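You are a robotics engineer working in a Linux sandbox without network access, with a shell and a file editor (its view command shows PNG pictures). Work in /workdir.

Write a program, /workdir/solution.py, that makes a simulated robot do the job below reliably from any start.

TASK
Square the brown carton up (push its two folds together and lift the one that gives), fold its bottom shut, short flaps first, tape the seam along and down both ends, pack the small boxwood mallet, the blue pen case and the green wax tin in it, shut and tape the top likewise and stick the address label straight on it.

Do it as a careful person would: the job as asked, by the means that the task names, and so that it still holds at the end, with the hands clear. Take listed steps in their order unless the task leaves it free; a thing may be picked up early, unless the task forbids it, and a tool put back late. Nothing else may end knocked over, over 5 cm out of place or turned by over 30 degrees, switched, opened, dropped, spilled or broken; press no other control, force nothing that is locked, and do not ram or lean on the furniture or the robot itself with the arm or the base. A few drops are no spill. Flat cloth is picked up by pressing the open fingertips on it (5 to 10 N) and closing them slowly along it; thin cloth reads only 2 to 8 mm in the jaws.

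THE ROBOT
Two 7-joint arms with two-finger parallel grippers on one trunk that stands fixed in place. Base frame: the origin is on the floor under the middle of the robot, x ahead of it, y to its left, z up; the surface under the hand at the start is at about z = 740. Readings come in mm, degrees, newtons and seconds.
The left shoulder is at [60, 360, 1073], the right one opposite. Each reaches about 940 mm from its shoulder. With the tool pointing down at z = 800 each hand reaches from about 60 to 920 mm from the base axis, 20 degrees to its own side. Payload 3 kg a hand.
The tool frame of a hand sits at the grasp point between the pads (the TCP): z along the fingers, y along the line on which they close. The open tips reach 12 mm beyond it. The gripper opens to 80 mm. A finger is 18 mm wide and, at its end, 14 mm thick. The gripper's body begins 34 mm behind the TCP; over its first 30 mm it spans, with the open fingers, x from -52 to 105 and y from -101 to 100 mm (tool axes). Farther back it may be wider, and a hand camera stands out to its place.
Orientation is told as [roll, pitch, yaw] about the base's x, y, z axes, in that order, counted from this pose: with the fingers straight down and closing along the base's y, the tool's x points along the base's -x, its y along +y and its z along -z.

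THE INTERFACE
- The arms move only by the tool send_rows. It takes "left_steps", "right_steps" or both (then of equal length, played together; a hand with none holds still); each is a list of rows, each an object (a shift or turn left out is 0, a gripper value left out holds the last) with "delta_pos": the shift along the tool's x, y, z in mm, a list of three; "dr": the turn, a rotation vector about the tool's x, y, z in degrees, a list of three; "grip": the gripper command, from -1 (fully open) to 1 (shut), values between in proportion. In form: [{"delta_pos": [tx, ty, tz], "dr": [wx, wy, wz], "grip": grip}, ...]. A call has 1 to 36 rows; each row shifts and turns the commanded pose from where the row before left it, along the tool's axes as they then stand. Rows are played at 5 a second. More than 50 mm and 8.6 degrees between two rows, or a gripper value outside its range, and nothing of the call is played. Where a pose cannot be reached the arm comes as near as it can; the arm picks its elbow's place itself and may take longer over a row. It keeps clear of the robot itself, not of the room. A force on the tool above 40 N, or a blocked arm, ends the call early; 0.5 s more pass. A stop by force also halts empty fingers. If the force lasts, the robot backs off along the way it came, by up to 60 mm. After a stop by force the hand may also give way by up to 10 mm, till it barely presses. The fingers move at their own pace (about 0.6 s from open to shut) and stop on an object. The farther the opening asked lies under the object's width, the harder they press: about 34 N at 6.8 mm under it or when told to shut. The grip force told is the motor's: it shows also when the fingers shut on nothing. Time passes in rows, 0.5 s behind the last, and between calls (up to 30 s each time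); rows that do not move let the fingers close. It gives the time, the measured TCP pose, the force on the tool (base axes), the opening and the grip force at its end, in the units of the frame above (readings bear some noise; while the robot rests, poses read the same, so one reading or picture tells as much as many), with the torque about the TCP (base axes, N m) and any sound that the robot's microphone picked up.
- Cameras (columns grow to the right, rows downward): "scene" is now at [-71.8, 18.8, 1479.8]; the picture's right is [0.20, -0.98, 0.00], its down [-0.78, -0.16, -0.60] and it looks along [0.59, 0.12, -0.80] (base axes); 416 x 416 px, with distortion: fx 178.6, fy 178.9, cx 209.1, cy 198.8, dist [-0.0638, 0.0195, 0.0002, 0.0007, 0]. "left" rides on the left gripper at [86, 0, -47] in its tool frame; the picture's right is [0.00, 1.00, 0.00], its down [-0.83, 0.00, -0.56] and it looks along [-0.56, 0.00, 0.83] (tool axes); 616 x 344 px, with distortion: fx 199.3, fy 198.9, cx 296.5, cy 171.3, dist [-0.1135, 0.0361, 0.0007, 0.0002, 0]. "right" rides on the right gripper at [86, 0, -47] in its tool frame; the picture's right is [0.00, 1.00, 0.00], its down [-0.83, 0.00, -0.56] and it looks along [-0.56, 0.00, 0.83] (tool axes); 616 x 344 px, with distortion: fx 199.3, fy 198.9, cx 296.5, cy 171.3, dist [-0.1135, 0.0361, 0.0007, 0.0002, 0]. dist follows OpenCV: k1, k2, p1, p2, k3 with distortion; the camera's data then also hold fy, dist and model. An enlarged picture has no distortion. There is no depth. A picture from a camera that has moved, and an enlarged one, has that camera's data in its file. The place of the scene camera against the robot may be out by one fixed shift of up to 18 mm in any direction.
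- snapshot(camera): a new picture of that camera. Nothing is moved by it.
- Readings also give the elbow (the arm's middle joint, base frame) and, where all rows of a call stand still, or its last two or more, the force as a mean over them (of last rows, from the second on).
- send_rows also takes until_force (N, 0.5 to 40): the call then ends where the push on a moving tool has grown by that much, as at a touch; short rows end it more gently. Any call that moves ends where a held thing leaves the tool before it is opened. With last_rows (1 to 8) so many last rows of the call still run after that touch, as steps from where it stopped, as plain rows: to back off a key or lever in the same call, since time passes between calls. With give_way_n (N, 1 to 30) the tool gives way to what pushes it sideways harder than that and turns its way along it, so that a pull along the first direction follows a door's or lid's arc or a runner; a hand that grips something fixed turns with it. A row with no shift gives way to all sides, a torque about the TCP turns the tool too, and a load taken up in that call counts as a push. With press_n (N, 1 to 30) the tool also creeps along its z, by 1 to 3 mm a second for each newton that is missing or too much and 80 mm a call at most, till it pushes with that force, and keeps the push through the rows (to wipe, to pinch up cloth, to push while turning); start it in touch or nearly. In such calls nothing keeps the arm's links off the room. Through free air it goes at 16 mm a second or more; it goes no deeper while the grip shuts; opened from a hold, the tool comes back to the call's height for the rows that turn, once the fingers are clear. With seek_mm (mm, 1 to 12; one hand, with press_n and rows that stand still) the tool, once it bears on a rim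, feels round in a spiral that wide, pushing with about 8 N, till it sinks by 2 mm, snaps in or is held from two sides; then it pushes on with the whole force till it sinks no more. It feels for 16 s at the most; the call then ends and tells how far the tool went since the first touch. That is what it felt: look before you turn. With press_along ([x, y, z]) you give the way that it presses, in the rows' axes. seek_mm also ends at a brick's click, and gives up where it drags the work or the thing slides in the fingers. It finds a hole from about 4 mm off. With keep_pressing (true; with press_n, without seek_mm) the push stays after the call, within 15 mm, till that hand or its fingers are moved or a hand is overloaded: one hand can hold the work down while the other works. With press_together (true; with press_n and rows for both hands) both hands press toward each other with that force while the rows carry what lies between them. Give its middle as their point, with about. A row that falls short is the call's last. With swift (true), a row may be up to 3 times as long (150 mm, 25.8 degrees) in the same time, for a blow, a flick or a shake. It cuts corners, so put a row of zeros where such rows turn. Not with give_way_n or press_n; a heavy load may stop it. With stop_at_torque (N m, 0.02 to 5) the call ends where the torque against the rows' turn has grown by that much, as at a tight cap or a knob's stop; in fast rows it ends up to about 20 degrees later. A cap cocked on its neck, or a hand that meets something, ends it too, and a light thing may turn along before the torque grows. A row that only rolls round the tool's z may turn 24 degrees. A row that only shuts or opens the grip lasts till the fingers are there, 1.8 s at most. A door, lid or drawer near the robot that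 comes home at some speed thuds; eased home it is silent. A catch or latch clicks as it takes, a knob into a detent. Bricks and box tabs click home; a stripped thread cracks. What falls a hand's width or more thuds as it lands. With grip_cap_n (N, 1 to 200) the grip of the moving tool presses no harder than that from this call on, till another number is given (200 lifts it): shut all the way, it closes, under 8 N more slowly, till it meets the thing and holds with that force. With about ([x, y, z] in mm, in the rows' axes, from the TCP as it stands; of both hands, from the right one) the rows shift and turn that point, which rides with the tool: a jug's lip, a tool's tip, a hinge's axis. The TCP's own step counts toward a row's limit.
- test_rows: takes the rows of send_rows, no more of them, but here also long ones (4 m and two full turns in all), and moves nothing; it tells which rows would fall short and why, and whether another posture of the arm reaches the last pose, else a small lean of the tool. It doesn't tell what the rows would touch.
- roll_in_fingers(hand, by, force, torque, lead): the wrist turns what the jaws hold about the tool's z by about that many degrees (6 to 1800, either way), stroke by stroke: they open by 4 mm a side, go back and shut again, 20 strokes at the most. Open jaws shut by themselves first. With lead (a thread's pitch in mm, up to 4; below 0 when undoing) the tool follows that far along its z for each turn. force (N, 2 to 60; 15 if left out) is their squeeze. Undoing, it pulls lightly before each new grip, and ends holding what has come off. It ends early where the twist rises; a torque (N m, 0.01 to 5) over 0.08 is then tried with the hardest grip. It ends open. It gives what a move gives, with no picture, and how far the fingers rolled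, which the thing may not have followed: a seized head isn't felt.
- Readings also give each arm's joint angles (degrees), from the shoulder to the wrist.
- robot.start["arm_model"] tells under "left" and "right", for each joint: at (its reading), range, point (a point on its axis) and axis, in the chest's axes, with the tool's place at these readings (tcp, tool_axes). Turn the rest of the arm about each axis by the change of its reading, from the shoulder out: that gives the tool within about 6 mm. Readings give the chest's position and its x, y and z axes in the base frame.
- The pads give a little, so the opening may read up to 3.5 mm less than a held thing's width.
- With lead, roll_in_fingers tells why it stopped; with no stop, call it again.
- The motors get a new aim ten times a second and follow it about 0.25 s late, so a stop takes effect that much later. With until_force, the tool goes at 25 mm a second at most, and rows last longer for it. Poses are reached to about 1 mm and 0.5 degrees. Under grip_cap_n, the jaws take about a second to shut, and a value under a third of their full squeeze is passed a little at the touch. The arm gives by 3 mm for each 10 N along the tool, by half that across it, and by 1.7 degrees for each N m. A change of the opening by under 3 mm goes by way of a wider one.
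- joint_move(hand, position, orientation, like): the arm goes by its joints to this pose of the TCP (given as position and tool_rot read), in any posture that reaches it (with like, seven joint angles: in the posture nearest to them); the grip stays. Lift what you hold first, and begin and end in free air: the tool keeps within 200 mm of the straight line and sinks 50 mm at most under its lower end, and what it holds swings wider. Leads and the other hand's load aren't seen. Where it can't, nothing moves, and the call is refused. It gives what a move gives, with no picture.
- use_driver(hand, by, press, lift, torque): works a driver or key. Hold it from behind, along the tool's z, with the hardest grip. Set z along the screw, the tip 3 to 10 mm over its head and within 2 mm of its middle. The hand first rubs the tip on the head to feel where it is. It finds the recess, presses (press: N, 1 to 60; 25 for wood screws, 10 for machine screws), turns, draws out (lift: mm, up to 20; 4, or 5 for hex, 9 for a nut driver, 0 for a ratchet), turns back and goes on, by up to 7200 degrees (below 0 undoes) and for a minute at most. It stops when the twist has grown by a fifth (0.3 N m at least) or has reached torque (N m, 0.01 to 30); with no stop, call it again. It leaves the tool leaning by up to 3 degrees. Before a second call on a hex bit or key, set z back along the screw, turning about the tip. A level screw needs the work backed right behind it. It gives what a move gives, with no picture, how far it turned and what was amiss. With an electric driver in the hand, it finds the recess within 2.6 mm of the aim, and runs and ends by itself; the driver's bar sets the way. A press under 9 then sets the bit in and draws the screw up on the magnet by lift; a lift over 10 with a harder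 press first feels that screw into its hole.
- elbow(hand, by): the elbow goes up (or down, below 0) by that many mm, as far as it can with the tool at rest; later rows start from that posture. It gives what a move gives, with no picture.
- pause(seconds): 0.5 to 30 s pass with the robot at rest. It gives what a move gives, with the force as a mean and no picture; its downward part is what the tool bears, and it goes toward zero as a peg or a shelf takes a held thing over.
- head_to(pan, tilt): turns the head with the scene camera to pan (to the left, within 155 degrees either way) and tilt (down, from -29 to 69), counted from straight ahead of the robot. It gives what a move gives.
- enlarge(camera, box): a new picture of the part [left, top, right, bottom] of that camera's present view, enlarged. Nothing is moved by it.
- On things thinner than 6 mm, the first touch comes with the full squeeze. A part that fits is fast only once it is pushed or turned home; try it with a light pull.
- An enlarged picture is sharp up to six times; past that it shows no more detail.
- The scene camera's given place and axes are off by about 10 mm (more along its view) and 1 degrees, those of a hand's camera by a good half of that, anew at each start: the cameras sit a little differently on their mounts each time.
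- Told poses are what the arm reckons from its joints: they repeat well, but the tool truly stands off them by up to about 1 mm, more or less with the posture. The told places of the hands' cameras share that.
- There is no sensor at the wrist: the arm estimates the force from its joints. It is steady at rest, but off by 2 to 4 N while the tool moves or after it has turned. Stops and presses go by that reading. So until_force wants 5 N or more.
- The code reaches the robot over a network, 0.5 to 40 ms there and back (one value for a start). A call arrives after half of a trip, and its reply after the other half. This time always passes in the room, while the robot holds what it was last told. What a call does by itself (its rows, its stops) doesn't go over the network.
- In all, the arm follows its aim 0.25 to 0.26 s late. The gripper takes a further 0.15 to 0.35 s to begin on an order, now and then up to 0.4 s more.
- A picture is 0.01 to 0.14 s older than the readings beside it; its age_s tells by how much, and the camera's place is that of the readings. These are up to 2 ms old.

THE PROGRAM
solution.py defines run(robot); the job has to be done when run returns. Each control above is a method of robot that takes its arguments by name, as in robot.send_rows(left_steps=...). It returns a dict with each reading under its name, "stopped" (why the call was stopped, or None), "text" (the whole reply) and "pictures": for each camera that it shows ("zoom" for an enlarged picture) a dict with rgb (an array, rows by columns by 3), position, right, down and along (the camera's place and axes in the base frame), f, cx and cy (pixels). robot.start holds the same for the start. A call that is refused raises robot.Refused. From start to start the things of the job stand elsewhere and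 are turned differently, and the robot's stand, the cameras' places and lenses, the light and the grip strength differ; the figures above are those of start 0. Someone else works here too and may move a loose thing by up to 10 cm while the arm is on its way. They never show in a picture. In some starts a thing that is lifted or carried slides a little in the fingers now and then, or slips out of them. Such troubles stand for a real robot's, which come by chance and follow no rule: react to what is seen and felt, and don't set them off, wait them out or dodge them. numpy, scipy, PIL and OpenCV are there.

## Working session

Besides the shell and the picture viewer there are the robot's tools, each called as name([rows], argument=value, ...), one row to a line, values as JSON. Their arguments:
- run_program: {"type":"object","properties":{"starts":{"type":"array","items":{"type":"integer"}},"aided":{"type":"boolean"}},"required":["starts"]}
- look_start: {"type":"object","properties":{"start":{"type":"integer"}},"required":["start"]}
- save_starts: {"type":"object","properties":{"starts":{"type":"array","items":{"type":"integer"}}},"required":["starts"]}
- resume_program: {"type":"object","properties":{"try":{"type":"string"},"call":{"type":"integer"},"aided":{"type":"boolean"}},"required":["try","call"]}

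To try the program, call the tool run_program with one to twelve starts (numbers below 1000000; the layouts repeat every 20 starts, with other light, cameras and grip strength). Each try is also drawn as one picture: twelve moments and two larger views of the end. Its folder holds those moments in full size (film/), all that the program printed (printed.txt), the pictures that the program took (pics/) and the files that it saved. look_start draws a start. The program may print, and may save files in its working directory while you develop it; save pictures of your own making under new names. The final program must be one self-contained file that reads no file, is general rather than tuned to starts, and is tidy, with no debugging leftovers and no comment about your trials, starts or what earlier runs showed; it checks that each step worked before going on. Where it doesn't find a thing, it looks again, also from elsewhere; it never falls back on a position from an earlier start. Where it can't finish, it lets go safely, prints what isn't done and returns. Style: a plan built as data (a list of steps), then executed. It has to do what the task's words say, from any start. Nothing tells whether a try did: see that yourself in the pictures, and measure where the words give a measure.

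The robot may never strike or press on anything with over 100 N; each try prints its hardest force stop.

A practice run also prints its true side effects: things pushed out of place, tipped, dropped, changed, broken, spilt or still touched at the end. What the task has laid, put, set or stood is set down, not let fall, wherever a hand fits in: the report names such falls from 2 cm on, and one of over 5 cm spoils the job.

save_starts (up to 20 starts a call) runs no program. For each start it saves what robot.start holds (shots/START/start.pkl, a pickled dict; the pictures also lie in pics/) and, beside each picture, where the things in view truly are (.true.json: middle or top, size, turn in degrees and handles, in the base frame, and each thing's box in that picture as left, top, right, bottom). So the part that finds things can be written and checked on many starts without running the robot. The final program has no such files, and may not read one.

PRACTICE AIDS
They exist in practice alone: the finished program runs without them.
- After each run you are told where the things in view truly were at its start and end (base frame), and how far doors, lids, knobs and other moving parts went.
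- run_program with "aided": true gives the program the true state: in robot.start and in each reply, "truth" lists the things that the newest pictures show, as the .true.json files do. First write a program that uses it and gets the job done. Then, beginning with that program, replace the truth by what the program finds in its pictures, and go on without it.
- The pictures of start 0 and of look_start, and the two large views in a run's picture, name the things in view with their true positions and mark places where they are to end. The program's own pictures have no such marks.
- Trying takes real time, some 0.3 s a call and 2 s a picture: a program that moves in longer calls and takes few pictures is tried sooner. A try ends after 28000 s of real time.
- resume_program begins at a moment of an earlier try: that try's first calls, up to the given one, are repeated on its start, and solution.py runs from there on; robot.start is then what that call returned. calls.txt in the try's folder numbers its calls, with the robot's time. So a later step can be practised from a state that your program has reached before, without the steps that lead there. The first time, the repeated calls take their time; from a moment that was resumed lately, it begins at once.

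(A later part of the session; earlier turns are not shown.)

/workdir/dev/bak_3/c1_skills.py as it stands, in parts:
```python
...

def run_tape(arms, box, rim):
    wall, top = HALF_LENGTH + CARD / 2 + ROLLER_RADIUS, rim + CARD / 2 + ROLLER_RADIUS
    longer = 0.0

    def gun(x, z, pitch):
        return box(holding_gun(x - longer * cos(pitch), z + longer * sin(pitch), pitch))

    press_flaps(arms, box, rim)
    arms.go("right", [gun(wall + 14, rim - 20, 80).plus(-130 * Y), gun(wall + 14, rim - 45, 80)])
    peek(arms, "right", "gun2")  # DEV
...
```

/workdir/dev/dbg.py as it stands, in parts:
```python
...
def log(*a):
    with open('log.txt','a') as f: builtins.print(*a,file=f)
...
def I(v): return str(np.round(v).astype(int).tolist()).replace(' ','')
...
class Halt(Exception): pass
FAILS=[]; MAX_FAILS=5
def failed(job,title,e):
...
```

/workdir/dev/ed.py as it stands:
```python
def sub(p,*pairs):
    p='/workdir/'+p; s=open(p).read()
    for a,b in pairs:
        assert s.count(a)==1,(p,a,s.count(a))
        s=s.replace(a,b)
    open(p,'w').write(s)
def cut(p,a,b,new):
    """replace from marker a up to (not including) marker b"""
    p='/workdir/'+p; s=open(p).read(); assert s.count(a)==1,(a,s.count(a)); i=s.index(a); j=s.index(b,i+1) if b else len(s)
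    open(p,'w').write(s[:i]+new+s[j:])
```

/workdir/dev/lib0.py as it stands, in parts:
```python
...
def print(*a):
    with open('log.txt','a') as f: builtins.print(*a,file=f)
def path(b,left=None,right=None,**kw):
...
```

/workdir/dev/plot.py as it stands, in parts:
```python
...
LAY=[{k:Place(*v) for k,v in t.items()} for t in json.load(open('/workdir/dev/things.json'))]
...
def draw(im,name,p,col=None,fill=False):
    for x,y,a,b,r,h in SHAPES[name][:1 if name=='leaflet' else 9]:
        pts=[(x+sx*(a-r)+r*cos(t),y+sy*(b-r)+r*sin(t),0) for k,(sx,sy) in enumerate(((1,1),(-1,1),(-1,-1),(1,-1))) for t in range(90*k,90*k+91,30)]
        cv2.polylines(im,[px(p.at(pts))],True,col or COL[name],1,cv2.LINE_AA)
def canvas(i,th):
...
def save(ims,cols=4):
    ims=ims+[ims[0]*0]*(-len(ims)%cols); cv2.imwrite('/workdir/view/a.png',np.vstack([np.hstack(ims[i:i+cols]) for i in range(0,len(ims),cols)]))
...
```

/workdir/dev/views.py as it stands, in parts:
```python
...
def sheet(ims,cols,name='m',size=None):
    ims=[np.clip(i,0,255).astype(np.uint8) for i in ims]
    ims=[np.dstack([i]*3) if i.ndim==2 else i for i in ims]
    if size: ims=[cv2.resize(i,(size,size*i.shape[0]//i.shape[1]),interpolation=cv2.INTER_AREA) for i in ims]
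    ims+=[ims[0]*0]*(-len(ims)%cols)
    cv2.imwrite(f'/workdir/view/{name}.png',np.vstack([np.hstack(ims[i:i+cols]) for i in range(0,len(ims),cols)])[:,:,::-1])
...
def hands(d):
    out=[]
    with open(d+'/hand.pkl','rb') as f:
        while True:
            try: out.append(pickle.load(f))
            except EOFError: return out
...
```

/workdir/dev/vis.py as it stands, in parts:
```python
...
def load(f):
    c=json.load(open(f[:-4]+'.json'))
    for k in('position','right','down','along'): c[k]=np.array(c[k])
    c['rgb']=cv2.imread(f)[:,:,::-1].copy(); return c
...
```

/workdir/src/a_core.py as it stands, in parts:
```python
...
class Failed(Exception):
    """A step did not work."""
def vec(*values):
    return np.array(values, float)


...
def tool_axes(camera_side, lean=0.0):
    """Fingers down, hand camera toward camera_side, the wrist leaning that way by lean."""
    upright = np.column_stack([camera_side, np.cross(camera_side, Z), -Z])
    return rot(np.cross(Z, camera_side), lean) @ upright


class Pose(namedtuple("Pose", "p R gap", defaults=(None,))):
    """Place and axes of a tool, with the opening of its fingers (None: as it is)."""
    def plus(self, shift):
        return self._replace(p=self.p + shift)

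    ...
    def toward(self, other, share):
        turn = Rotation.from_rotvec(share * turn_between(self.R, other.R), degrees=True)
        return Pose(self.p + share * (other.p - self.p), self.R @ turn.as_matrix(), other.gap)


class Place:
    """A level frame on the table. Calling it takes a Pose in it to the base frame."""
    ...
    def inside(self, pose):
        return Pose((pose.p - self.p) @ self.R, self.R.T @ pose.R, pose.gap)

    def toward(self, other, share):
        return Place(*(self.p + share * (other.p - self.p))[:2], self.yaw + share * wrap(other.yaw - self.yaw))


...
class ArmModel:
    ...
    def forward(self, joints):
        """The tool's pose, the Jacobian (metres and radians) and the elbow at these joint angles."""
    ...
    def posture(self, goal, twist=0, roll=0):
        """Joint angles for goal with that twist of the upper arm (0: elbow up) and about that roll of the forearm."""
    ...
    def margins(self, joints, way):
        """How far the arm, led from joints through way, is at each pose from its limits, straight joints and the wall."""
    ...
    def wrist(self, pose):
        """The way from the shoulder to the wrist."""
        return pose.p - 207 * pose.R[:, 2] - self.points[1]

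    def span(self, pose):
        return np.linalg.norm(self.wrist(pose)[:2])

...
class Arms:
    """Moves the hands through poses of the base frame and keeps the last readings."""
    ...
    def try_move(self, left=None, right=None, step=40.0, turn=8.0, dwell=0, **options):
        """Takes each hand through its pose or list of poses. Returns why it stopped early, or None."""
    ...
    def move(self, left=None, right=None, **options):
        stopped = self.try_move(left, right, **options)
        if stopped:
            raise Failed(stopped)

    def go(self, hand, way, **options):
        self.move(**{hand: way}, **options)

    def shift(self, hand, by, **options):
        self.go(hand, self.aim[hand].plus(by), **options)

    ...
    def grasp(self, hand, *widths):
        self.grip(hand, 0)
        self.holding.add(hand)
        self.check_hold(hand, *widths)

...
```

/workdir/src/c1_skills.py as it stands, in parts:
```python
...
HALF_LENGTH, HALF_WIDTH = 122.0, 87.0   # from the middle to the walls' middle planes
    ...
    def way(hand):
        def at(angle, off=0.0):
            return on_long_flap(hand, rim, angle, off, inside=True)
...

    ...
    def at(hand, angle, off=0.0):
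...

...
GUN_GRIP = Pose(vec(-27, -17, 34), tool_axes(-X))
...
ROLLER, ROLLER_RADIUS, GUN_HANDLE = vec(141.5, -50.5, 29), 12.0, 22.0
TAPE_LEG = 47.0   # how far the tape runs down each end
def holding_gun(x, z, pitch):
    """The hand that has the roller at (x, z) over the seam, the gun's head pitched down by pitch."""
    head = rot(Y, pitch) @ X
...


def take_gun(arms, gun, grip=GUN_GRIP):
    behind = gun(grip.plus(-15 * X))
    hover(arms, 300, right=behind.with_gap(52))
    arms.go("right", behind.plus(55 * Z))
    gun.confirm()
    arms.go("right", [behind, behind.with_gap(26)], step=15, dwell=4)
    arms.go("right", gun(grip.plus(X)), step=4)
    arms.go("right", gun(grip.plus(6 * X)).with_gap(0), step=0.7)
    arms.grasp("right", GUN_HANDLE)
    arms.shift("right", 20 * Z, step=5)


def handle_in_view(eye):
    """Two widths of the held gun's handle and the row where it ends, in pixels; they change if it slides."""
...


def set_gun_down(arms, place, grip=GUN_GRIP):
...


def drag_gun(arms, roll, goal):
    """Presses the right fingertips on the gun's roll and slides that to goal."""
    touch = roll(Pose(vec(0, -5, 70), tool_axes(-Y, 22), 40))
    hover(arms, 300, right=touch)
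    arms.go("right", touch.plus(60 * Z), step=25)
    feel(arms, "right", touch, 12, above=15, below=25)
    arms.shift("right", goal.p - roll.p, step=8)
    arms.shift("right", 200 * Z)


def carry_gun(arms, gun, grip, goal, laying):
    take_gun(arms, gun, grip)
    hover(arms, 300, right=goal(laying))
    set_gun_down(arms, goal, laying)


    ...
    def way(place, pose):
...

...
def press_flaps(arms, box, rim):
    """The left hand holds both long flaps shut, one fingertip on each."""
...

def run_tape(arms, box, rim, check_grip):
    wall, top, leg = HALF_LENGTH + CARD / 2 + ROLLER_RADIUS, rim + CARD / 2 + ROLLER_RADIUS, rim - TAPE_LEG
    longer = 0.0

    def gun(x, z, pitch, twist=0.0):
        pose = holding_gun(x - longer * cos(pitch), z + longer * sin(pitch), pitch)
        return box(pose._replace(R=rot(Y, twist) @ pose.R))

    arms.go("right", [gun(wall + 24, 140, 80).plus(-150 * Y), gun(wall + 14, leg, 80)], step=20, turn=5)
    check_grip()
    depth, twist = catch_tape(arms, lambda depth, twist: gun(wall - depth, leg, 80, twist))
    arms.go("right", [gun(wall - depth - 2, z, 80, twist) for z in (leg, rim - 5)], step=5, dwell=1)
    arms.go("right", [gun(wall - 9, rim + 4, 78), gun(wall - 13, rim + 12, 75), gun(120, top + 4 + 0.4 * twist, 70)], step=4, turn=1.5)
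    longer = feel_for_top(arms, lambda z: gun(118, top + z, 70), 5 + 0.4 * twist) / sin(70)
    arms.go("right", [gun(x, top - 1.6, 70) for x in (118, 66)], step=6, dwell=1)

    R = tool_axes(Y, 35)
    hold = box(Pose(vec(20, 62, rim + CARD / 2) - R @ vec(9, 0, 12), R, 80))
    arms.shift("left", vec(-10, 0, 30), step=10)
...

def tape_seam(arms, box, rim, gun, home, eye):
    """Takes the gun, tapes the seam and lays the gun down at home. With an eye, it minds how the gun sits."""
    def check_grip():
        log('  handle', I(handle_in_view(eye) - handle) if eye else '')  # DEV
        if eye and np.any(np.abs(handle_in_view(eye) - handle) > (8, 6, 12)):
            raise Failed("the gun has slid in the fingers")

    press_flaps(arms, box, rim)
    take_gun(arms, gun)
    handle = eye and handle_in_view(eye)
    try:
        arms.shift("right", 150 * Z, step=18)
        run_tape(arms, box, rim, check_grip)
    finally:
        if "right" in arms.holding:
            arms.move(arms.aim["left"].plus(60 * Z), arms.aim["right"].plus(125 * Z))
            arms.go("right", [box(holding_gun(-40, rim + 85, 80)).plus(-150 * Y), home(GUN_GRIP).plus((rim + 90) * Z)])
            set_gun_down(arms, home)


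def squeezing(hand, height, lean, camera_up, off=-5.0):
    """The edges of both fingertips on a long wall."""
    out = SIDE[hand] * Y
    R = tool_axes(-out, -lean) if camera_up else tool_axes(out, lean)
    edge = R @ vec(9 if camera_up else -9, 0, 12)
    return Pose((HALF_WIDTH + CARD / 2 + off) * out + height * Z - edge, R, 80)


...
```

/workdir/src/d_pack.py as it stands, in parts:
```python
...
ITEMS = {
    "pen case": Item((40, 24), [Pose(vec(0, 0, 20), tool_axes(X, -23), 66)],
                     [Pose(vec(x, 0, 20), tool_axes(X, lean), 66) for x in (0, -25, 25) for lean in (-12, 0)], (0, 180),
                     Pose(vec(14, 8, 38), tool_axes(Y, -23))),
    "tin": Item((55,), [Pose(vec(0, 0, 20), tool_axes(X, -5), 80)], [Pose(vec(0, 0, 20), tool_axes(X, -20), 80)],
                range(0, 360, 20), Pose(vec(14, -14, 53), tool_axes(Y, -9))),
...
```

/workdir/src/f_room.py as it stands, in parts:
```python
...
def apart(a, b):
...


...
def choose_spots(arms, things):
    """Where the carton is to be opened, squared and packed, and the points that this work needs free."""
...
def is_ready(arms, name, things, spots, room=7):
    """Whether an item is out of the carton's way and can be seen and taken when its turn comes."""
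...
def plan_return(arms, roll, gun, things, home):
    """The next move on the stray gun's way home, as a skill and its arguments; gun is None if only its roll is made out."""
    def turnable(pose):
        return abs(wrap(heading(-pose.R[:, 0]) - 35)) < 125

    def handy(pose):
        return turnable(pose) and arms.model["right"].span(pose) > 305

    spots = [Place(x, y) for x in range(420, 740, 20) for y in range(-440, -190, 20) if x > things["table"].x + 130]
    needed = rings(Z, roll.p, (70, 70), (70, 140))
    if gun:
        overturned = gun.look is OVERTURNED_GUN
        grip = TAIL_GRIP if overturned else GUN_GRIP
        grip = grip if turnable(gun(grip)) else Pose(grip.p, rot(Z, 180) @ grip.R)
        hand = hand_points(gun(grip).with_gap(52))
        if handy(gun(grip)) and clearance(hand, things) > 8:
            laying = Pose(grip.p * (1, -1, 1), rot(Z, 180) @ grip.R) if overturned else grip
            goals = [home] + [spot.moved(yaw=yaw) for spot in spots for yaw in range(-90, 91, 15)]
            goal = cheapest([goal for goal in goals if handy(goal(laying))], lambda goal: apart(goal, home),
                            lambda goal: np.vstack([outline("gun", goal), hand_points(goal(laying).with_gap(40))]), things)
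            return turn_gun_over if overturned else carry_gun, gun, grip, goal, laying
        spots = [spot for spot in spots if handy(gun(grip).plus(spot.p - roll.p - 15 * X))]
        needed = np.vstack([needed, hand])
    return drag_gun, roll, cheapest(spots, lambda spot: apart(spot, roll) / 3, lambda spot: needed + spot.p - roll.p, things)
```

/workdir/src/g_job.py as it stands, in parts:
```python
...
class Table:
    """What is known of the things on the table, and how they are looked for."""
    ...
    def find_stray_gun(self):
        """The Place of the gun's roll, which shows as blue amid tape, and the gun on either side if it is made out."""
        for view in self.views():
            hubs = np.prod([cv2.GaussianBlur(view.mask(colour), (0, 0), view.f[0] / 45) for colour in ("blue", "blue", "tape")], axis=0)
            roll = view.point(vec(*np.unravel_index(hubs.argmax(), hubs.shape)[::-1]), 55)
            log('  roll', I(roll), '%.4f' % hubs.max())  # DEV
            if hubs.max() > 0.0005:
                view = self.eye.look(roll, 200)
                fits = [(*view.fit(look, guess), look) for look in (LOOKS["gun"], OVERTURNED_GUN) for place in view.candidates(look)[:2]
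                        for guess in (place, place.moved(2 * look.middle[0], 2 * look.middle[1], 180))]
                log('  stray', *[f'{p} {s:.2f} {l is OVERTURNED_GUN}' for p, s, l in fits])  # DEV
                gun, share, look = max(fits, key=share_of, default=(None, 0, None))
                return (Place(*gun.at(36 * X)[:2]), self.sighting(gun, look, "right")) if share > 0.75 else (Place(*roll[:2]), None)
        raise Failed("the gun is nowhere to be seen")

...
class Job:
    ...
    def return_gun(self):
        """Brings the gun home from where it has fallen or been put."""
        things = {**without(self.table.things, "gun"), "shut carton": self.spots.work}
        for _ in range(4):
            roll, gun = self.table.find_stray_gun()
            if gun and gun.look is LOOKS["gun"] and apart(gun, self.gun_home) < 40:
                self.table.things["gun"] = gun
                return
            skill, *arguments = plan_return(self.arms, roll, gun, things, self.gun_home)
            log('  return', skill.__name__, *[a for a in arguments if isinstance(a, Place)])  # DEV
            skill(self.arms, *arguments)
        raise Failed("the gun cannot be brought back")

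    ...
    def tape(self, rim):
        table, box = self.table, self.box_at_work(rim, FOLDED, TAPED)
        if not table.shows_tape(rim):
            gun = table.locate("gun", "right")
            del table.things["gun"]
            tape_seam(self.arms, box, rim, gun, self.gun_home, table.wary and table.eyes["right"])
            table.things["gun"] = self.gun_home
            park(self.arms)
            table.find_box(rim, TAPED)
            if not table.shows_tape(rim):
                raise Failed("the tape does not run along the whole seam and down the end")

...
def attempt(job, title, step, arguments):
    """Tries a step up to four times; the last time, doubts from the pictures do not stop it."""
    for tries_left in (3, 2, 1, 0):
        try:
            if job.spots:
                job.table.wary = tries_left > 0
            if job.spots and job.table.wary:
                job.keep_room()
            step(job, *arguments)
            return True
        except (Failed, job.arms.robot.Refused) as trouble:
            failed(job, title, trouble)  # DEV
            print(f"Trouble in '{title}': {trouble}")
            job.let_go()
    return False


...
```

resume_program(try="076_start5", call=197, aided=true)

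```text
start 5: the program ran to its end; ended at 753 s after 234 calls; force stops 1, the hardest at 40 N; side effects: none; picture: runs/077_start5/film.png
truly, at the start (base frame, mm): brown carton middle [561.0, -48.0, 742.0], turned -106.0 degrees; small boxwood mallet middle [375.0, 287.0, 765.0], turned 3.0 degrees; brown carton inside top [519.0, -35.0, 828.0], turned -106.0 degrees; blue pen case middle [613.0, 202.0, 752.0], turned 44.0 degrees; green wax tin middle [481.0, 262.0, 752.0], turned 55.0 degrees; address label middle [742.0, 199.0, 815.0], turned -77.0 degrees; brown carton front bottom flap middle [471.0, -21.0, 742.0], turned to 0.0 degrees (shut 90.0, open 0.0); brown carton left bottom flap middle [485.0, 11.0, 749.0], turned to 0.0 degrees (shut 90.0, open 0.0); brown carton back bottom flap middle [423.0, -184.0, 752.0], turned to 0.0 degrees (shut 90.0, open 0.0); label feeder middle [767.0, 204.0, 777.0], turned -77.0 degrees; brown carton left wall middle [571.0, -14.0, 749.0], turned to 2.0 degrees (shut 90.0, open 0.0); brown carton back wall middle [513.0, -211.0, 752.0], turned to 178.0 degrees (shut 90.0, open 0.0); brown carton left top flap middle [658.0, -39.0, 749.0], turned to 0.0 degrees (shut 90.0, open 0.0); brown carton front top flap middle [651.0, -74.0, 742.0], turned to 0.0 degrees (shut 90.0, open 0.0); brown carton back top flap middle [603.0, -237.0, 752.0], turned to 0.0 degrees (shut 90.0, open 0.0)
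truly, at the end (base frame, mm): brown carton middle [530.0, 49.0, 876.0], turned 159.0 degrees; small boxwood mallet middle [375.0, 287.0, 765.0], turned 3.0 degrees; brown carton inside top [499.0, -32.0, 921.0], turned 159.0 degrees; blue pen case middle [605.0, 306.0, 752.0], turned 31.0 degrees; green wax tin middle [481.0, 262.0, 752.0], turned 55.0 degrees; address label middle [742.0, 199.0, 815.0], turned -77.0 degrees; brown carton left wall middle [612.0, -76.0, 876.0], turned to 90.0 degrees (shut 90.0, open 0.0); brown carton left bottom flap middle [572.0, -61.0, 925.0], turned to 87.3 degrees (shut 90.0, open 0.0); brown carton left top flap middle [612.0, -76.0, 787.0], turned to 0.0 degrees (shut 90.0, open 0.0); brown carton front bottom flap middle [518.0, 18.0, 955.0], turned to 50.1 degrees (shut 90.0, open 0.0); brown carton back bottom flap middle [479.0, -82.0, 955.0], turned to 50.1 degrees (shut 90.0, open 0.0); brown carton front top flap middle [530.0, 48.0, 783.0], turned to 0.6 degrees (shut 90.0, open 0.0); brown carton back wall middle [467.0, -113.0, 876.0], turned to 90.0 degrees (shut 90.0, open 0.0); brown carton right bottom flap middle [425.0, -4.0, 925.0], turned to 87.3 degrees (shut 90.0, open 0.0); brown carton back top flap middle [468.0, -112.0, 783.0], turned to 1.6 degrees (shut 90.0, open 0.0); label feeder middle [767.0, 204.0, 777.0], turned -77.0 degrees
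truly, parts that move: brown carton front bottom flap turns from 90 (shut) to 0 (open) degrees: 0 at the start, 0 to 90.3 on the way, 50.1 at the end; brown carton left bottom flap turns from 90 (shut) to 0 (open) degrees: 0 at the start, 0 to 90 on the way, 87.3 at the end; brown carton back bottom flap turns from 90 (shut) to 0 (open) degrees: 0 at the start, 0 to 90.3 on the way, 50.1 at the end; brown carton left wall turns from 90 (shut) to 0 (open) degrees: 2 at the start, 2 to 90 on the way, 90 at the end; brown carton back wall turns from 90 (shut) to 0 (open) degrees: 178 at the start, 90 to 178 on the way, 90 at the end; brown carton left top flap turns from 90 (shut) to 0 (open) degrees: 0 at the start, 0 to 0 on the way, 0 at the end; brown carton front top flap turns from 90 (shut) to 0 (open) degrees: 0 at the start, -0.3 to 1.5 on the way, 0.6 at the end; brown carton back top flap turns from 90 (shut) to 0 (open) degrees: 0 at the start, 0 to 3.6 on the way, 1.6 at the end
Trouble in 'tape': stopped in row 22 (right hand): the held thing left the tool; the commanded pose is now the measured one
Trouble in 'tape': stopped in row 4 (right hand): the force on the tool passed its limit at 40 N (the readings are from after the stop); the commanded pose is now the measured one
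Trouble in 'tape': the gun cannot be brought back
Trouble in 'tape': the tape does not catch on the carton
```

```bash
cd /workdir; cat runs/077_start5/printed.txt; sed 's/ [a-z][a-z]:-\?[0-9]*//g' runs/077_start5/log.txt | grep -v " hover \| swing \| feel" | cut -c1-170 | head -150
```

```text
Trouble in 'tape': stopped in row 22 (right hand): the held thing left the tool; the commanded pose is now the measured one
Trouble in 'tape': stopped in row 4 (right hand): the force on the tool passed its limit at 40 N (the readings are from after the stop); the commanded pose is now the measured one
Trouble in 'tape': the gun cannot be brought back
Trouble in 'tape': the tape does not catch on the carton
1 let_go t383 l[420,349,1120] F[0,0,-1] g80 r[547,-256,1036] F[-1,1,-4] g60 C[550,77,876]y-180t90 
2 let_go t385 l[419,350,1169] F[-2,0,-2] g80 r[548,-265,1084] F[-1,0,-5] g60 
    carton[550,77,876]y-180t90 mallet[375,287,765]y3t91 case[605,306,752]y31t0 tin[481,262,752]y55t0 label[742,199,815]y-77t0 gun[534,-197,767]y-22t176
  roll [547,-240,795] 0.0059
  stray (531,-195,-22) 0.86 True (377,-94,157) 0.66 True (494,-198,158) 0.41 True (649,-296,-22) 0.16 True
  return drag_gun (565,-209,0) (540,-300,0)
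13 drag_gun t393 r[565,-214,871] F[0,-1,-2] g40 
28 drag_gun t413 r[542,-304,814] F[-1,4,16] g40 
29 drag_gun t415 r[539,-305,1005] F[0,-1,-5] g40 
  roll [521,-324,795] 0.0068
  stray (504,-278,-23) 0.84 True (350,-177,158) 0.67 True
  return turn_gun_over (504,-278,-23) (546,-447,21)
35 turn_gun_ove t421 r[387,-210,810] F[-1,1,-5] g52 
  confirm blue [15.8,-4.6,0.6] 0.10
37 turn_gun_ove t424 r[388,-210,764] F[-2,-1,-5] g52 
38 grasp t426 r[388,-211,765] F[-2,-1,-5] g22 
39 turn_gun_ove t432 r[574,-289,1111] F[0,-2,-9] g22 
42 turn_gun_ove t444 r[426,-507,764] F[0,-1,-3] g22 
43 turn_gun_ove t446 r[426,-507,764] F[1,0,-2] g40 
44 turn_gun_ove t446 r[425,-507,804] F[2,1,-1] g40 
  roll [564,-409,795] 0.0652
  stray (554,-443,21) 0.97 False (614,-398,-160) 0.50 False (490,-478,-177) 0.19 False (414,-497,-8) 0.10 False (386,-507,-159) 0.55 True (566,-476,21) 0.58 True (555,-47
  states 0.39 0.31 0.34 0.85 0.87 (90, 90) 0.00
  seen box (551,-9,0) 0.87 moved [1.2,0.9,0.1] err [1.2,0.5,0.1]
  tape [[0.43, 0.68, 0.45, 0.43, 0.45], [-0.01, 0.24, 0.0, -0.02, -0.01]]
  seen gun (554,-443,21) 0.97 moved [0.1,0.1,-0.0] err [2.0,-1.2,-0.1]
  confirm taped card [0.2,0.4,0.1] 0.53
56 press_flaps t466 l[479,-10,944] F[0,1,14] g61 C[549,77,876]y-180t90 
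58 take_gun t470 lF[-1,-1,13] r[519,-472,829] F[0,1,-1] g52 C[549,77,876]y-180t90 
  confirm blue [-2.4,1.1,-0.0] 0.66
60 take_gun t473 lF[1,0,13] r[519,-472,774] F[-1,0,-2] g26 
61 take_gun t475 lF[1,0,13] r[534,-466,774] F[-2,-1,-2] g26 
62 take_gun t477 lF[1,0,13] r[539,-465,775] F[-2,0,2] g22 IN[-27,17,6] 
63 grasp t478 lF[2,0,13] r[539,-464,775] F[-2,0,1] g22 
64 take_gun t479 lF[1,3,13] r[538,-465,793] F[0,0,-7] g22 
66 tape_seam t482 lF[1,1,14] r[539,-466,945] F[0,-1,-6] g22 
67 run_tape t489 lF[0,0,12] r[706,-15,1053] F[4,0,-3] g22 
  handle [17,8,-9]
70 tape_seam t490 l[479,-9,997] F[2,0,-1] g61 r[706,-14,1178] F[4,1,-4] g22 SLID[-27,17,8] C[550,78,876]y180t90 
71 tape_seam t495 r[522,-414,1079] F[0,0,-1] g0 C[552,89,876]y180t90 heard: thud / stopped in row 22 (right hand): the held thing left the tool; the commanded pose is now
FAIL tape Failed('stopped in row 22 (right hand): the held thing left the tool; the commanded pose is now the measured one') ['tape:1791', 'tape_seam:994']
72 let_go t497 l[479,-9,997] F[1,2,0] g80 r[523,-414,1077] F[1,2,-3] g20 C[552,93,876]y179t90 
73 let_go t499 l[469,-9,1045] F[2,1,-1] g80 r[529,-419,1126] F[0,0,-2] g20 
  roll [590,-168,795] 0.0030
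  stray (559,-128,-7) 0.85 True (384,-74,173) 0.58 True (524,-141,171) 0.41 True (699,-201,-8) 0.17 True
  return drag_gun (595,-133,0) (600,-260,0)
82 drag_gun t511 r[596,-137,870] F[0,0,-3] g40 
97 drag_gun t529 r[596,-150,813] F[0,-3,0] g40 stopped in row 4 (right hand): the force on the tool passed its limit at 40 N (the readings are from after the stop); the c
FAIL tape Failed('stopped in row 4 (right hand): the force on the tool passed its limit at 40 N (the readings are from after the stop); the commanded pose is now the meas
98 let_go t531 l[420,350,1120] F[2,1,-1] g80 r[596,-149,813] F[1,-2,-2] g60 
99 let_go t533 l[419,350,1169] F[2,2,-2] g80 r[596,-159,860] F[-1,-1,-4] g60 
  roll [588,-182,795] 0.0025
  stray (564,-141,-6) 0.96 True (389,-89,174) 0.57 True (529,-155,171) 0.40 True (698,-216,-9) 0.17 True
  return drag_gun (600,-145,0) (600,-260,0)
106 drag_gun t542 r[601,-149,870] F[0,0,-4] g40 
120 drag_gun t561 r[602,-264,812] F[-1,2,11] g40 
121 drag_gun t563 r[601,-265,1007] F[-1,0,-5] g40 
  roll [586,-296,795] 0.0025
  stray (557,-254,-8) 0.70 True (383,-196,172) 0.50 True (522,-265,168) 0.34 True (695,-342,-16) 0.12 True
  return drag_gun (586,-296,0) (580,-300,0)
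127 drag_gun t569 r[587,-301,870] F[-2,0,-2] g40 
147 drag_gun t593 r[583,-306,804] F[2,1,10] g40 
148 drag_gun t594 r[581,-305,997] F[-1,-1,-2] g40 
  roll [581,-289,795] 0.0034
  stray (559,-245,-13) 0.83 True (391,-170,167) 0.58 True
  return drag_gun (594,-253,0) (580,-280,0)
154 drag_gun t601 r[595,-259,870] F[0,-2,-3] g40 
169 drag_gun t621 r[583,-285,813] F[0,6,13] g40 
170 drag_gun t622 r[580,-286,1006] F[0,0,-3] g40 
  roll [568,-313,795] 0.0036
  stray (543,-269,-14) 0.84 True (376,-192,166) 0.58 True (507,-276,163) 0.38 True (670,-365,-19) 0.14 True
  return turn_gun_over (543,-269,-14) (540,-440,-30)
177 turn_gun_ove t633 r[417,-220,809] F[1,1,0] g52 
  confirm blue [-2.2,1.9,1.1] 0.74
179 turn_gun_ove t634 r[417,-221,764] F[0,-1,0] g52 
180 grasp t636 r[418,-221,764] F[0,0,-1] g22 
181 turn_gun_ove t644 r[615,-269,1109] F[0,1,-5] g22 
184 turn_gun_ove t659 r[416,-388,764] F[-2,0,-5] g22 
185 turn_gun_ove t660 r[416,-388,764] F[1,1,-3] g40 
186 turn_gun_ove t661 r[416,-388,804] F[-1,0,-5] g40 
FAIL tape Failed('the gun cannot be brought back') ['keep_room:1706', 'return_gun:1725']
187 let_go t662 l[420,350,1119] F[0,1,0] g80 r[416,-388,804] F[-1,1,-5] g60 
188 let_go t664 l[420,350,1169] F[2,1,-1] g80 r[416,-388,854] F[0,-1,-5] g60 
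  states 0.40 0.31 0.35 0.81 0.87 (90, 90) 0.00
  seen box (553,7,-1) 0.87 moved [1.6,16.3,-1.0] err [2.3,0.8,0.1]
  tape [[0.42, 0.66, 0.45, 0.44, 0.46], [-0.02, 0.21, 0.0, -0.01, 0.0]]
  seen gun (548,-445,-30) 0.00 moved [0.0,0.0,0.0] err [0.5,-1.5,0.3]
197 press_flaps t678 l[481,8,944] F[1,0,14] g61 
200 take_gun t686 lF[4,1,13] r[502,-438,829] F[3,2,1] g52 
201 take_gun t689 lF[4,2,14] r[502,-438,773] F[0,0,-1] g26 
202 take_gun t690 lF[4,1,13] r[516,-445,773] F[1,0,-1] g26 
203 take_gun t693 lF[2,2,13] r[520,-447,773] F[-1,0,-2] g22 IN[-28,18,4] 
204 grasp t694 lF[4,2,12] r[520,-447,773] F[-1,1,0] g22 
205 take_gun t695 lF[2,2,13] r[520,-448,792] F[1,1,-5] g22 SLID[-27,17,16] 
206 tape_seam t698 lF[4,0,12] r[521,-449,942] F[1,0,-4] g22 
207 run_tape t705 lF[2,1,13] r[706,0,1051] F[3,2,-4] g22 SLID[-37,17,17] 
  handle 
208 catch_tape t707 lF[2,1,13] r[690,0,1052] F[3,0,-4] g22 
209 catch_tape t708 lF[2,0,13] r[687,0,1052] F[7,1,-5] g22 
210 catch_tape t709 lF[1,1,14] r[684,0,1052] F[8,1,-4] g22 
211 catch_tape t710 lF[0,1,13] r[686,-1,1051] F[8,1,-5] g22 C[552,91,877]y179t90 
212 catch_tape t712 lF[0,0,13] r[685,-1,1051] F[10,2,-6] g23 SLID[-36,19,17] C[552,91,876]y179t90 
213 catch_tape t713 lF[0,0,13] r[686,-1,1051] F[8,3,-3] g24 C[551,91,876]y179t90 
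214 catch_tape t715 lF[0,0,13] r[686,-1,1052] F[10,3,-2] g25 SLID[-35,23,17] 
215 catch_tape t716 lF[0,0,14] r[686,-1,1052] F[11,2,-3] g26 
216 catch_tape t717 lF[-1,0,13] r[687,-1,1052] F[10,3,-2] g27 SLID[-34,27,18] 
217 catch_tape t719 lF[-1,0,13] r[686,-1,1052] F[11,2,-2] g28 
218 catch_tape t721 lF[-2,1,13] r[707,0,1052] F[1,0,-4] g22 SLID[-43,17,17] 
219 tape_seam t723 l[481,8,997] F[2,0,0] g61 r[707,0,1177] F[3,2,-3] g22 C[551,94,876]y179t90 
220 tape_seam t728 r[528,-471,1050] F[0,0,-6] g22 C[530,49,876]y159t90 
221 set_gun_down t731 r[527,-471,799] F[-1,1,-4] g22 
222 set_gun_down t732 r[527,-472,787] F[0,0,-2] g22 stopped in row 6 (right hand): the force on the tool changed by as much as was asked; the commanded pose now lies on t
223 set_gun_down t734 r[527,-471,787] F[2,0,-1] g30 
224 set_gun_down t736 r[515,-476,974] F[3,0,0] g30 
FAIL tape Failed('the tape does not catch on the carton') ['tape:1791', 'tape_seam:990', 'run_tape:950', 'catch_tape:937']
225 let_go t738 l[481,8,998] F[2,0,0] g80 r[515,-475,974] F[3,1,0] g50 
226 let_go t740 l[470,8,1045] F[1,0,-1] g80 r[515,-475,1024] F[2,0,-2] g50 
    carton[530,49,876]y159t90 mallet[375,287,765]y3t91 case[605,306,752]y31t0 tin[481,262,752]y55t0 label[742,199,815]y-77t0 gun[560,-439,769]y21t0
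233 _run t753 r[727,-56,938] F[0,0,-3] g80 
```

```bash
cd /workdir; python3 - <<'E'
import json,sys
sys.path[:0]=['/workdir','/workdir/dev']
from views import *
L=[json.loads(l) for l in open('runs/077_start5/replies.jsonl')]
for i in (38,39,60,61,62,63,64,66,67,70,202,203,204,205,206,207):
    r=L[i-1]; print(i,r.get('right_position'),r['right_finger_force'],r['right_finger_gap'],r['right_wrist_force'],[(t['centre'],t['yaw'],t['tilt'],t['handles']) for t in r['truth'] if 'gun' in t['name']])
H=[h for h in hands('runs/077_start5') if 64<=h['n']<=69]
sheet([h['picture']['rgb'] for h in H],2)
E
```

```text
38 [387.5, -210.6, 764.9] 19.7 22.0 [-1.8, -0.6, -5.0] [([507.0, -280.0, 767.0], -23.0, 176, [[428.0, -228.0, 761.0]])]
39 [574.3, -289.3, 1110.9] 21.9 22.0 [0.0, -1.7, -8.6] [([571.0, -307.0, 971.0], -23.0, 96, [[569.0, -287.0, 1064.0]])]
60 [519.1, -472.1, 774.2] 0.1 26.0 [-1.2, 0.0, -1.8] [([552.0, -442.0, 769.0], 21.0, 0, [[471.0, -491.0, 769.0]])]
61 [534.4, -466.5, 774.2] 0.0 26.0 [-2.2, -1.2, -1.8] [([554.0, -441.0, 769.0], 21.0, 0, [[473.0, -491.0, 769.0]])]
62 [538.8, -464.6, 774.6] 35.8 21.8 [-2.5, -0.4, 1.9] [([558.0, -439.0, 769.0], 21.0, 0, [[477.0, -488.0, 769.0]])]
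63 [538.6, -464.5, 774.6] 35.8 21.8 [-2.1, -0.1, 1.0] [([558.0, -438.0, 769.0], 21.0, 0, [[477.0, -488.0, 769.0]])]
64 [538.0, -464.7, 793.4] 36.2 21.8 [0.4, 0.4, -7.2] [([558.0, -438.0, 788.0], 21.0, 0, [[476.0, -488.0, 788.0]])]
66 [539.4, -465.7, 944.6] 35.9 21.8 [-0.3, -1.3, -5.6] [([558.0, -440.0, 937.0], 21.0, 4, [[477.0, -489.0, 944.0]])]
67 [705.9, -14.6, 1053.2] 36.3 21.8 [3.5, 0.4, -3.2] [([728.0, -7.0, 1030.0], 25.0, 95, [[695.0, -14.0, 1119.0]])]
70 [706.1, -14.2, 1177.8] 35.7 21.8 [4.0, 1.0, -4.0] [([728.0, -6.0, 1154.0], 25.0, 95, [[695.0, -14.0, 1243.0]])]
202 [515.5, -445.4, 773.1] 0.2 26.0 [0.6, 0.4, -0.8] [([548.0, -444.0, 769.0], -30.0, 0, [[458.0, -412.0, 769.0]])]
203 [519.8, -447.4, 773.2] 35.9 21.8 [-0.6, 0.3, -1.8] [([553.0, -446.0, 769.0], -30.0, 0, [[463.0, -415.0, 769.0]])]
204 [519.7, -447.3, 773.2] 36.2 21.8 [-1.1, 1.2, 0.0] [([553.0, -446.0, 769.0], -30.0, 0, [[463.0, -415.0, 769.0]])]
205 [520.4, -447.6, 792.4] 35.8 21.8 [1.2, 1.0, -5.0] [([552.0, -446.0, 776.0], -30.0, 0, [[462.0, -414.0, 777.0]])]
206 [521.4, -448.7, 942.5] 36.1 21.8 [1.1, -0.1, -3.6] [([553.0, -447.0, 926.0], -30.0, 0, [[464.0, -415.0, 926.0]])]
207 [706.4, -0.5, 1051.4] 36.1 21.8 [3.4, 2.0, -4.5] [([730.0, 16.0, 1018.0], -9.0, 89, [[697.0, 19.0, 1107.0]])]
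```

View /workdir/view/m.png

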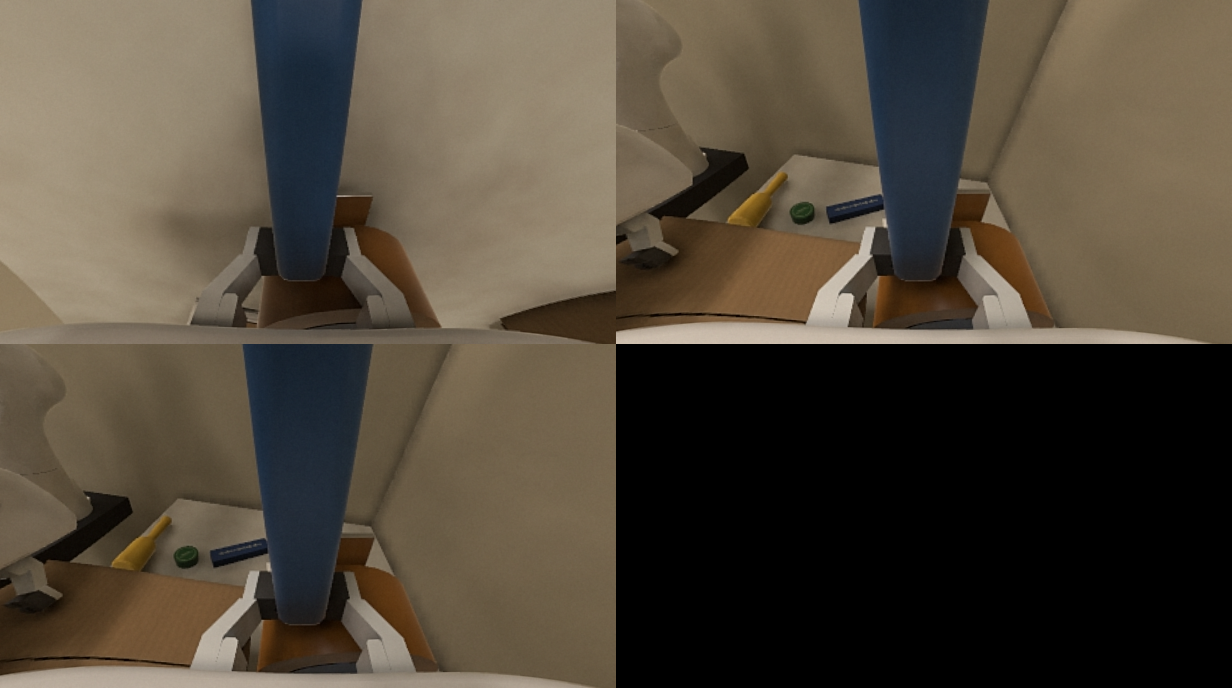

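```bash
cd /workdir; grep -c SLID runs/059_start*/log.txt | tr '\n' ' '; python3 - <<'E'
import sys; sys.path.insert(0,'dev')
from ed import *
cut('src/c1_skills.py','def tape_seam','def squeezing','''def tape_seam(arms, box, rim, gun, home, eye):
    """Takes the gun, tapes the seam and lays the gun down at home; eye is the right hand's."""
    press_flaps(arms, box, rim)
    take_gun(arms, gun)
    handle, ready = handle_in_view(eye), HALF_LENGTH + ROLLER_RADIUS + 16
    try:
        arms.shift("right", 20 * Z, step=5)
        arms.go("right", [arms.aim["right"].plus(150 * Z), box(holding_gun(ready + 10, 140, 80).plus(-150 * Y)),
                          box(holding_gun(ready, rim - TAPE_LEG, 80))], step=20, turn=5)
        log('  handle', I(handle_in_view(eye) - handle))  # DEV
        if np.any(np.abs(handle_in_view(eye) - handle) > (8, 6, 12)):
            raise Failed("the gun has slid in the fingers")
        run_tape(arms, box, rim)
    finally:
        if "right" in arms.holding:
            aside = holding_gun(max(-40, box.inside(arms.aim["right"]).p[0]), rim + 85, 80).plus(-170 * Y)
            arms.move(arms.aim["left"].plus(60 * Z), arms.aim["right"].plus(125 * Z), step=25)
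            arms.go("right", [box(aside), home(GUN_GRIP).plus(190 * Z)], step=25, turn=6)
            set_gun_down(arms, home)


''')
sub('src/c1_skills.py',('def run_tape(arms, box, rim, check_grip):','def run_tape(arms, box, rim):\n    """Rolls the tape up the far wall, along the seam and down the near wall, and tips the blade in to cut it."""'),
('''    arms.go("right", [gun(wall + 24, 140, 80).plus(-150 * Y), gun(wall + 14, leg, 80)], step=20, turn=5)
    check_grip()
''',''),('''    arms.grasp("right", GUN_HANDLE)
    arms.shift("right", 20 * Z, step=5)
''','''    arms.grasp("right", GUN_HANDLE)
'''),('''    take_gun(arms, gun, grip)
''','''    take_gun(arms, gun, grip)
    arms.shift("right", 60 * Z, step=12)
'''),('arms.shift("right", goal.p - roll.p, step=8)','arms.try_move(right=arms.aim["right"].plus(goal.p - roll.p), step=8)'))
sub('src/g_job.py',('table.wary and table.eyes["right"]','table.eyes["right"]'),('for _ in range(4):\n            roll','for _ in range(7):\n            roll'),('if share > 0.75 else','if share > 0.68 else'),
('up to four times','up to six times'),('for tries_left in (3, 2, 1, 0):','for tries_left in reversed(range(6)):'))
sub('src/f_room.py',('lambda spot: apart(spot, roll) / 3, lambda spot: needed','lambda spot: apart(spot, Place(roll.x, -340)) / 3,\n                                    lambda spot: needed'))
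E
cat dev/dry_stubs.py; sed -i 's/MAX_FAILS=5/MAX_FAILS=7/' dev/dbg.py; W=330 ONLY=tape dev/dry
```

```text
runs/059_start0/log.txt:2 runs/059_start1/log.txt:2 runs/059_start2/log.txt:5 runs/059_start3/log.txt:0 runs/059_start5/log.txt:2 runs/059_start7/log.txt:1 runs/059_start8/log.txt:2 runs/059_start9/log.txt:0 multiprocessing.pool.RemoteTraceback: 
"""
Traceback (most recent call last):
  File "/workdir/dev/dry.py", line 78, in one
    try: step(job,*a)
         ~~~~^^^^^^^^
  File "/workdir/solution.py", line 1775, in tape
    tape_seam(self.arms, box, rim, gun, self.gun_home, table.eyes["right"])
                                                       ^^^^^^^^^^
AttributeError: 'Table' object has no attribute 'eyes'
"""

The above exception was the direct cause of the following exception:

Traceback (most recent call last):
  File "/workdir/dev/dry.py", line 85, in <module>
    for l in Pool(2).imap(one,[int(a) for a in sys.argv[1:]] or range(20)): print(l,flush=True)
             ~~~~~~~~~~~~^^^^^^^^^^^^^^^^^^^^^^^^^^^^^^^^^^^^^^^^^^^^^^^^^
AttributeError: 'Table' object has no attribute 'eyes'
```

```bash
cd /workdir; cat >> dev/dry_stubs.py <<'E'
Table.eyes={'right':None,'left':None}; so.handle_in_view=lambda e:0
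def ct(arms,at):
    arms.go('right',at(9,0)); arms.go('right',at(9,14)); return 9,14
so.catch_tape=ct
def ft(arms,at,z): arms.go('right',at(0)); return 0
so.feel_for_top=ft
E
W=330 ONLY=tape dev/dry
```

```text
Still running in the background as job /tmp/bash_jobs.1000/5da8c7af0367 (pid 11281).
```

```bash
sleep 45; cat /tmp/bash_jobs.1000/5da8c7af0367/stdout; ps aux | grep dry.py | head -5
```

```text
agent    11314  0.0  0.0   4320  2652 ?        S    05:49   0:00 grep dry.py
```

```bash
cd /workdir; kill -INT 11291; sleep 2; pkill -f dev/dry.py; sleep 1; cat /tmp/bash_jobs.1000/5da8c7af0367/stdout | grep -v "^    \|nix/store" | cut -c1-330
```

```text
0 (450,-70,20) (470,-150,0) (540,0,8) 211s | taptop/tape_seam rHleaflet=3@7 rleaflet=12@7
1 (550,-160,0) (550,-170,0) (570,-10,0) 227s
2 (360,10,0) (440,-110,0) (500,50,0) 210s
3 (420,-110,-10) (480,-170,0) (550,-50,8) 229s
4 (550,-110,0) (550,-110,0) (570,-10,0) 197s
5 (470,-90,0) (490,-120,0) (550,-10,0) 193s
6 (470,-110,0) (490,-140,0) (550,-10,8) 205s
7 (410,-20,-10) (450,-100,0) (490,60,8) 220s
8 (360,-10,0) (400,-120,0) (480,70,0) 221s
9 (550,-120,0) (550,-130,0) (570,-10,0) 221s | makroo/drag lHfeeder=2@5 lHtable=3@5
10 (550,-130,-20) (550,-130,0) (570,-10,0) 195s
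Process ForkPoolWorker-1:
Traceback (most recent call last):
  File "/workdir/dev/dry.py", line 78, in one
  File "/workdir/solution.py", line 1674, in make_room
  File "/workdir/solution.py", line 1680, in make_ready
  File "/workdir/solution.py", line 1476, in first_shift
  File "/workdir/solution.py", line 1462, in plan_shift
  File "/workdir/solution.py", line 1462, in <genexpr>
  File "/workdir/solution.py", line 1441, in is_ready
  File "/workdir/solution.py", line 1214, in best_hold
  File "/workdir/solution.py", line 1207, in best_pose
  File "/workdir/solution.py", line 162, in best_posture
  File "/workdir/solution.py", line 142, in posture
  File "/workdir/solution.py", line 134, in nearer
  File "/workdir/solution.py", line 60, in turn_between
  File "scipy/spatial/transform/_rotation.pyx", line 1141, in scipy.spatial.transform._rotation.Rotation.from_matrix
KeyboardInterrupt
```

```bash
cd /workdir; cat dev/plot.py | head -40; ls dev; cat > /tmp/sp.py <<'E'
import sys,pickle,time; sys.path[:0]=['/workdir','/workdir/dev']
from plot import *
class R: start=pickle.load(open('shots/0/start.pkl','rb'))
arms=Arms(R)
for i in range(11,20):
    s=choose_spots(arms,dict(LAY[i])); print(i,*[(p.x,p.y,p.yaw) for p in s[:3]],[is_ready(arms,n,LAY[i],s) for n in ITEMS])
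E
timeout 200 python3 /tmp/sp.py
```

```text
import sys,json; sys.path[:0]=['/workdir','/workdir/dev']
from solution import *
Place.__repr__=lambda p:f"({p.x:.0f},{p.y:.0f},{p.yaw:.0f})"
LAY=[{k:Place(*v) for k,v in t.items()} for t in json.load(open('/workdir/dev/things.json'))]
S=.36
def px(P): P=np.atleast_2d(P); return np.c_[(600-P[:,1])*S,(1000-P[:,0])*S].round().astype(np.int32)
COL={'pen case':(200,60,0),'tin':(0,150,0),'mallet':(0,190,220),'feeder':(0,0,0),'gun':(255,120,0),'leaflet':(150,150,150),'flat carton':(70,120,180),'open carton':(0,0,255)}
def draw(im,name,p,col=None,fill=False):
    for x,y,a,b,r,h in SHAPES[name][:1 if name=='leaflet' else 9]:
        pts=[(x+sx*(a-r)+r*cos(t),y+sy*(b-r)+r*sin(t),0) for k,(sx,sy) in enumerate(((1,1),(-1,1),(-1,-1),(1,-1))) for t in range(90*k,90*k+91,30)]
        cv2.polylines(im,[px(p.at(pts))],True,col or COL[name],1,cv2.LINE_AA)
def canvas(i,th):
    im=np.full((int(830*S),int(1180*S),3),255,np.uint8)
    for x in range(200,1001,100): cv2.line(im,*px([(x,600),(x,-600)]).tolist(),(235,235,235)); cv2.putText(im,str(x//100),px((x,598))[0].tolist(),0,.35,(0,0,0))
    for y in range(-500,501,100): cv2.line(im,*px([(100,y),(1000,y)]).tolist(),(235,235,235) if y else (200,200,200))
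    t=th['table']; cv2.polylines(im,[px([(1000,t.y),(t.x,t.y),(t.x,-700)])],False,(0,0,0))
    for n,p in th.items():
        if n in COL: draw(im,n,p)
    cv2.putText(im,str(i),(390,20),0,.6,(0,0,255),2); cv2.rectangle(im,(0,0),im.shape[1::-1],(0,0,0))
    return im
def save(ims,cols=4):
    ims=ims+[ims[0]*0]*(-len(ims)%cols); cv2.imwrite('/workdir/view/a.png',np.vstack([np.hstack(ims[i:i+cols]) for i in range(0,len(ims),cols)]))
if __name__=='__main__':
    ims=[]
    for i,th in enumerate(LAY):
        im=canvas(i,th); draw(im,'open carton',Place(545,-10)); ims.append(im)
    save(ims)
bak_1
bak_2
bak_3
bak_4
bak_5
bundle.py
dbg.py
dry
dry.py
dry_stubs.py
ed.py
fake.py
gunlib.py
gunlog.py
kin.py
last
layouts.py
lib0.py
links.py
mk
mkold
montage.py
moves
old_square.txt
oldjob.py
out
p1.py
plot.py
resume
sum
things.json
views.py
vis.py
why
11 (340.0, -80.0, 10.0) (420.0, -110.0, 0.0) (490.0, 70.0, 0.0) [np.False_, np.False_, False]
12 (450.0, -40.0, -20.0) (490.0, -150.0, 0.0) (550.0, -10.0, 0.0) [False, True, np.False_]
13 (450.0, -70.0, 20.0) (470.0, -160.0, 0.0) (540.0, 0.0, 0.0) [True, np.False_, True]
14 (550.0, -100.0, -20.0) (550.0, -140.0, 0.0) (570.0, -10.0, 0.0) [True, np.False_, np.False_]
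15 (420.0, -50.0, -10.0) (400.0, -90.0, 0.0) (500.0, 60.0, 0.0) [np.False_, False, False]
16 (450.0, -130.0, -20.0) (450.0, -160.0, 0.0) (550.0, -30.0, 8.0) [False, np.False_, True]Traceback (most recent call last):
  File "/tmp/sp.py", line 6, in <module>
    s=choose_spots(arms,dict(LAY[i])); print(i,*[(p.x,p.y,p.yaw) for p in s[:3]],[is_ready(arms,n,LAY[i],s) for n in ITEMS])
  File "/workdir/solution.py", line 1414, in choose_spots
    work = cheapest([spot for spot in spots if arms.model["right"].span(spot(near_wall)) > 272],
                    lambda spot: apart(spot, Place(550, -10)), lambda spot: spot.at(packing), things)
  File "/workdir/solution.py", line 1378, in cheapest
    raise Failed("there is no room to work in")
solution.Failed: there is no room to work in
```

```bash
cd /workdir; cat > /tmp/sp.py <<'E'
import sys,pickle,time; sys.path[:0]=['/workdir','/workdir/dev']
from plot import *
class R: start=pickle.load(open('shots/0/start.pkl','rb'))
arms=Arms(R); m=arms.model['right']
for j4 in (160,164,168,171): print(j4,np.linalg.norm(m.wrist(m.forward(vec(0,0,0,j4,0,60,0))[0])).round(),end='; ')
print(m.range.tolist())
for x,y,yaw in ((470,70,0),(470,40,0),(470,10,0),(490,40,0),(490,10,0),(490,-20,0),(510,0,0),(510,-30,0),(490,40,8),(490,40,-8)):
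    o=[]
    for rim in (187,103):
        P=Place(x,y,yaw); way=[P(holding_gun(*a)) for a in [(150,rim-47,80),(120,rim+20,70)]+[(u,rim+14,np.interp(u,[-100,66],[41,70])) for u in range(66,-147,-10)]+[(-146,rim-3,41),(-129,rim-5,41),(-129,rim-47,41),(-154,rim-47,56),(-154,rim+10,56),(-154,rim+78,56)]]
        g=m.margins(m.posture(Pose(vec(450,-400,940),tool_axes(-X))),[Pose(vec(450,-400,940),tool_axes(-X)).toward(way[0],s) for s in np.linspace(0,1,15)]+way); o.append((round(g.min()),int(g.argmin()-len(g))))
    print(x,y,yaw,round(m.span(P(holding_gun(-146,56,41)))),o)
ims=[]
for i,w in ((11,(490,70,0)),(17,(490,20,0)),(15,(500,60,0))):
    im=canvas(i,LAY[i]); draw(im,'open carton',Place(*w)); ims.append(im)
save(ims,3)
E
timeout 200 python3 /tmp/sp.py
```

```text
160 366.0; 164 343.0; 168 321.0; 171 304.0; [[-164.0, 164.0], [-99.0, 99.0], [-164.0, 164.0], [6.0, 174.0], [-164.0, 164.0], [-33.0, 179.0], [-209.0, 119.0]]
470 70 0 270 [(7, -6), (8, -7)]
470 40 0 246 [(2, -6), (3, -7)]
470 10 0 224 [(-3, -6), (-2, -7)]
490 40 0 259 [(4, -6), (5, -7)]
490 10 0 238 [(-1, -6), (1, -7)]
490 -20 0 220 [(-5, -6), (-3, -7)]
510 0 0 248 [(0, -6), (2, -7)]
510 -30 0 231 [(-3, -6), (-1, -7)]
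490 40 8 262 [(2, -6), (4, -7)]
490 40 -8 271 [(8, -6), (7, -7)]
```

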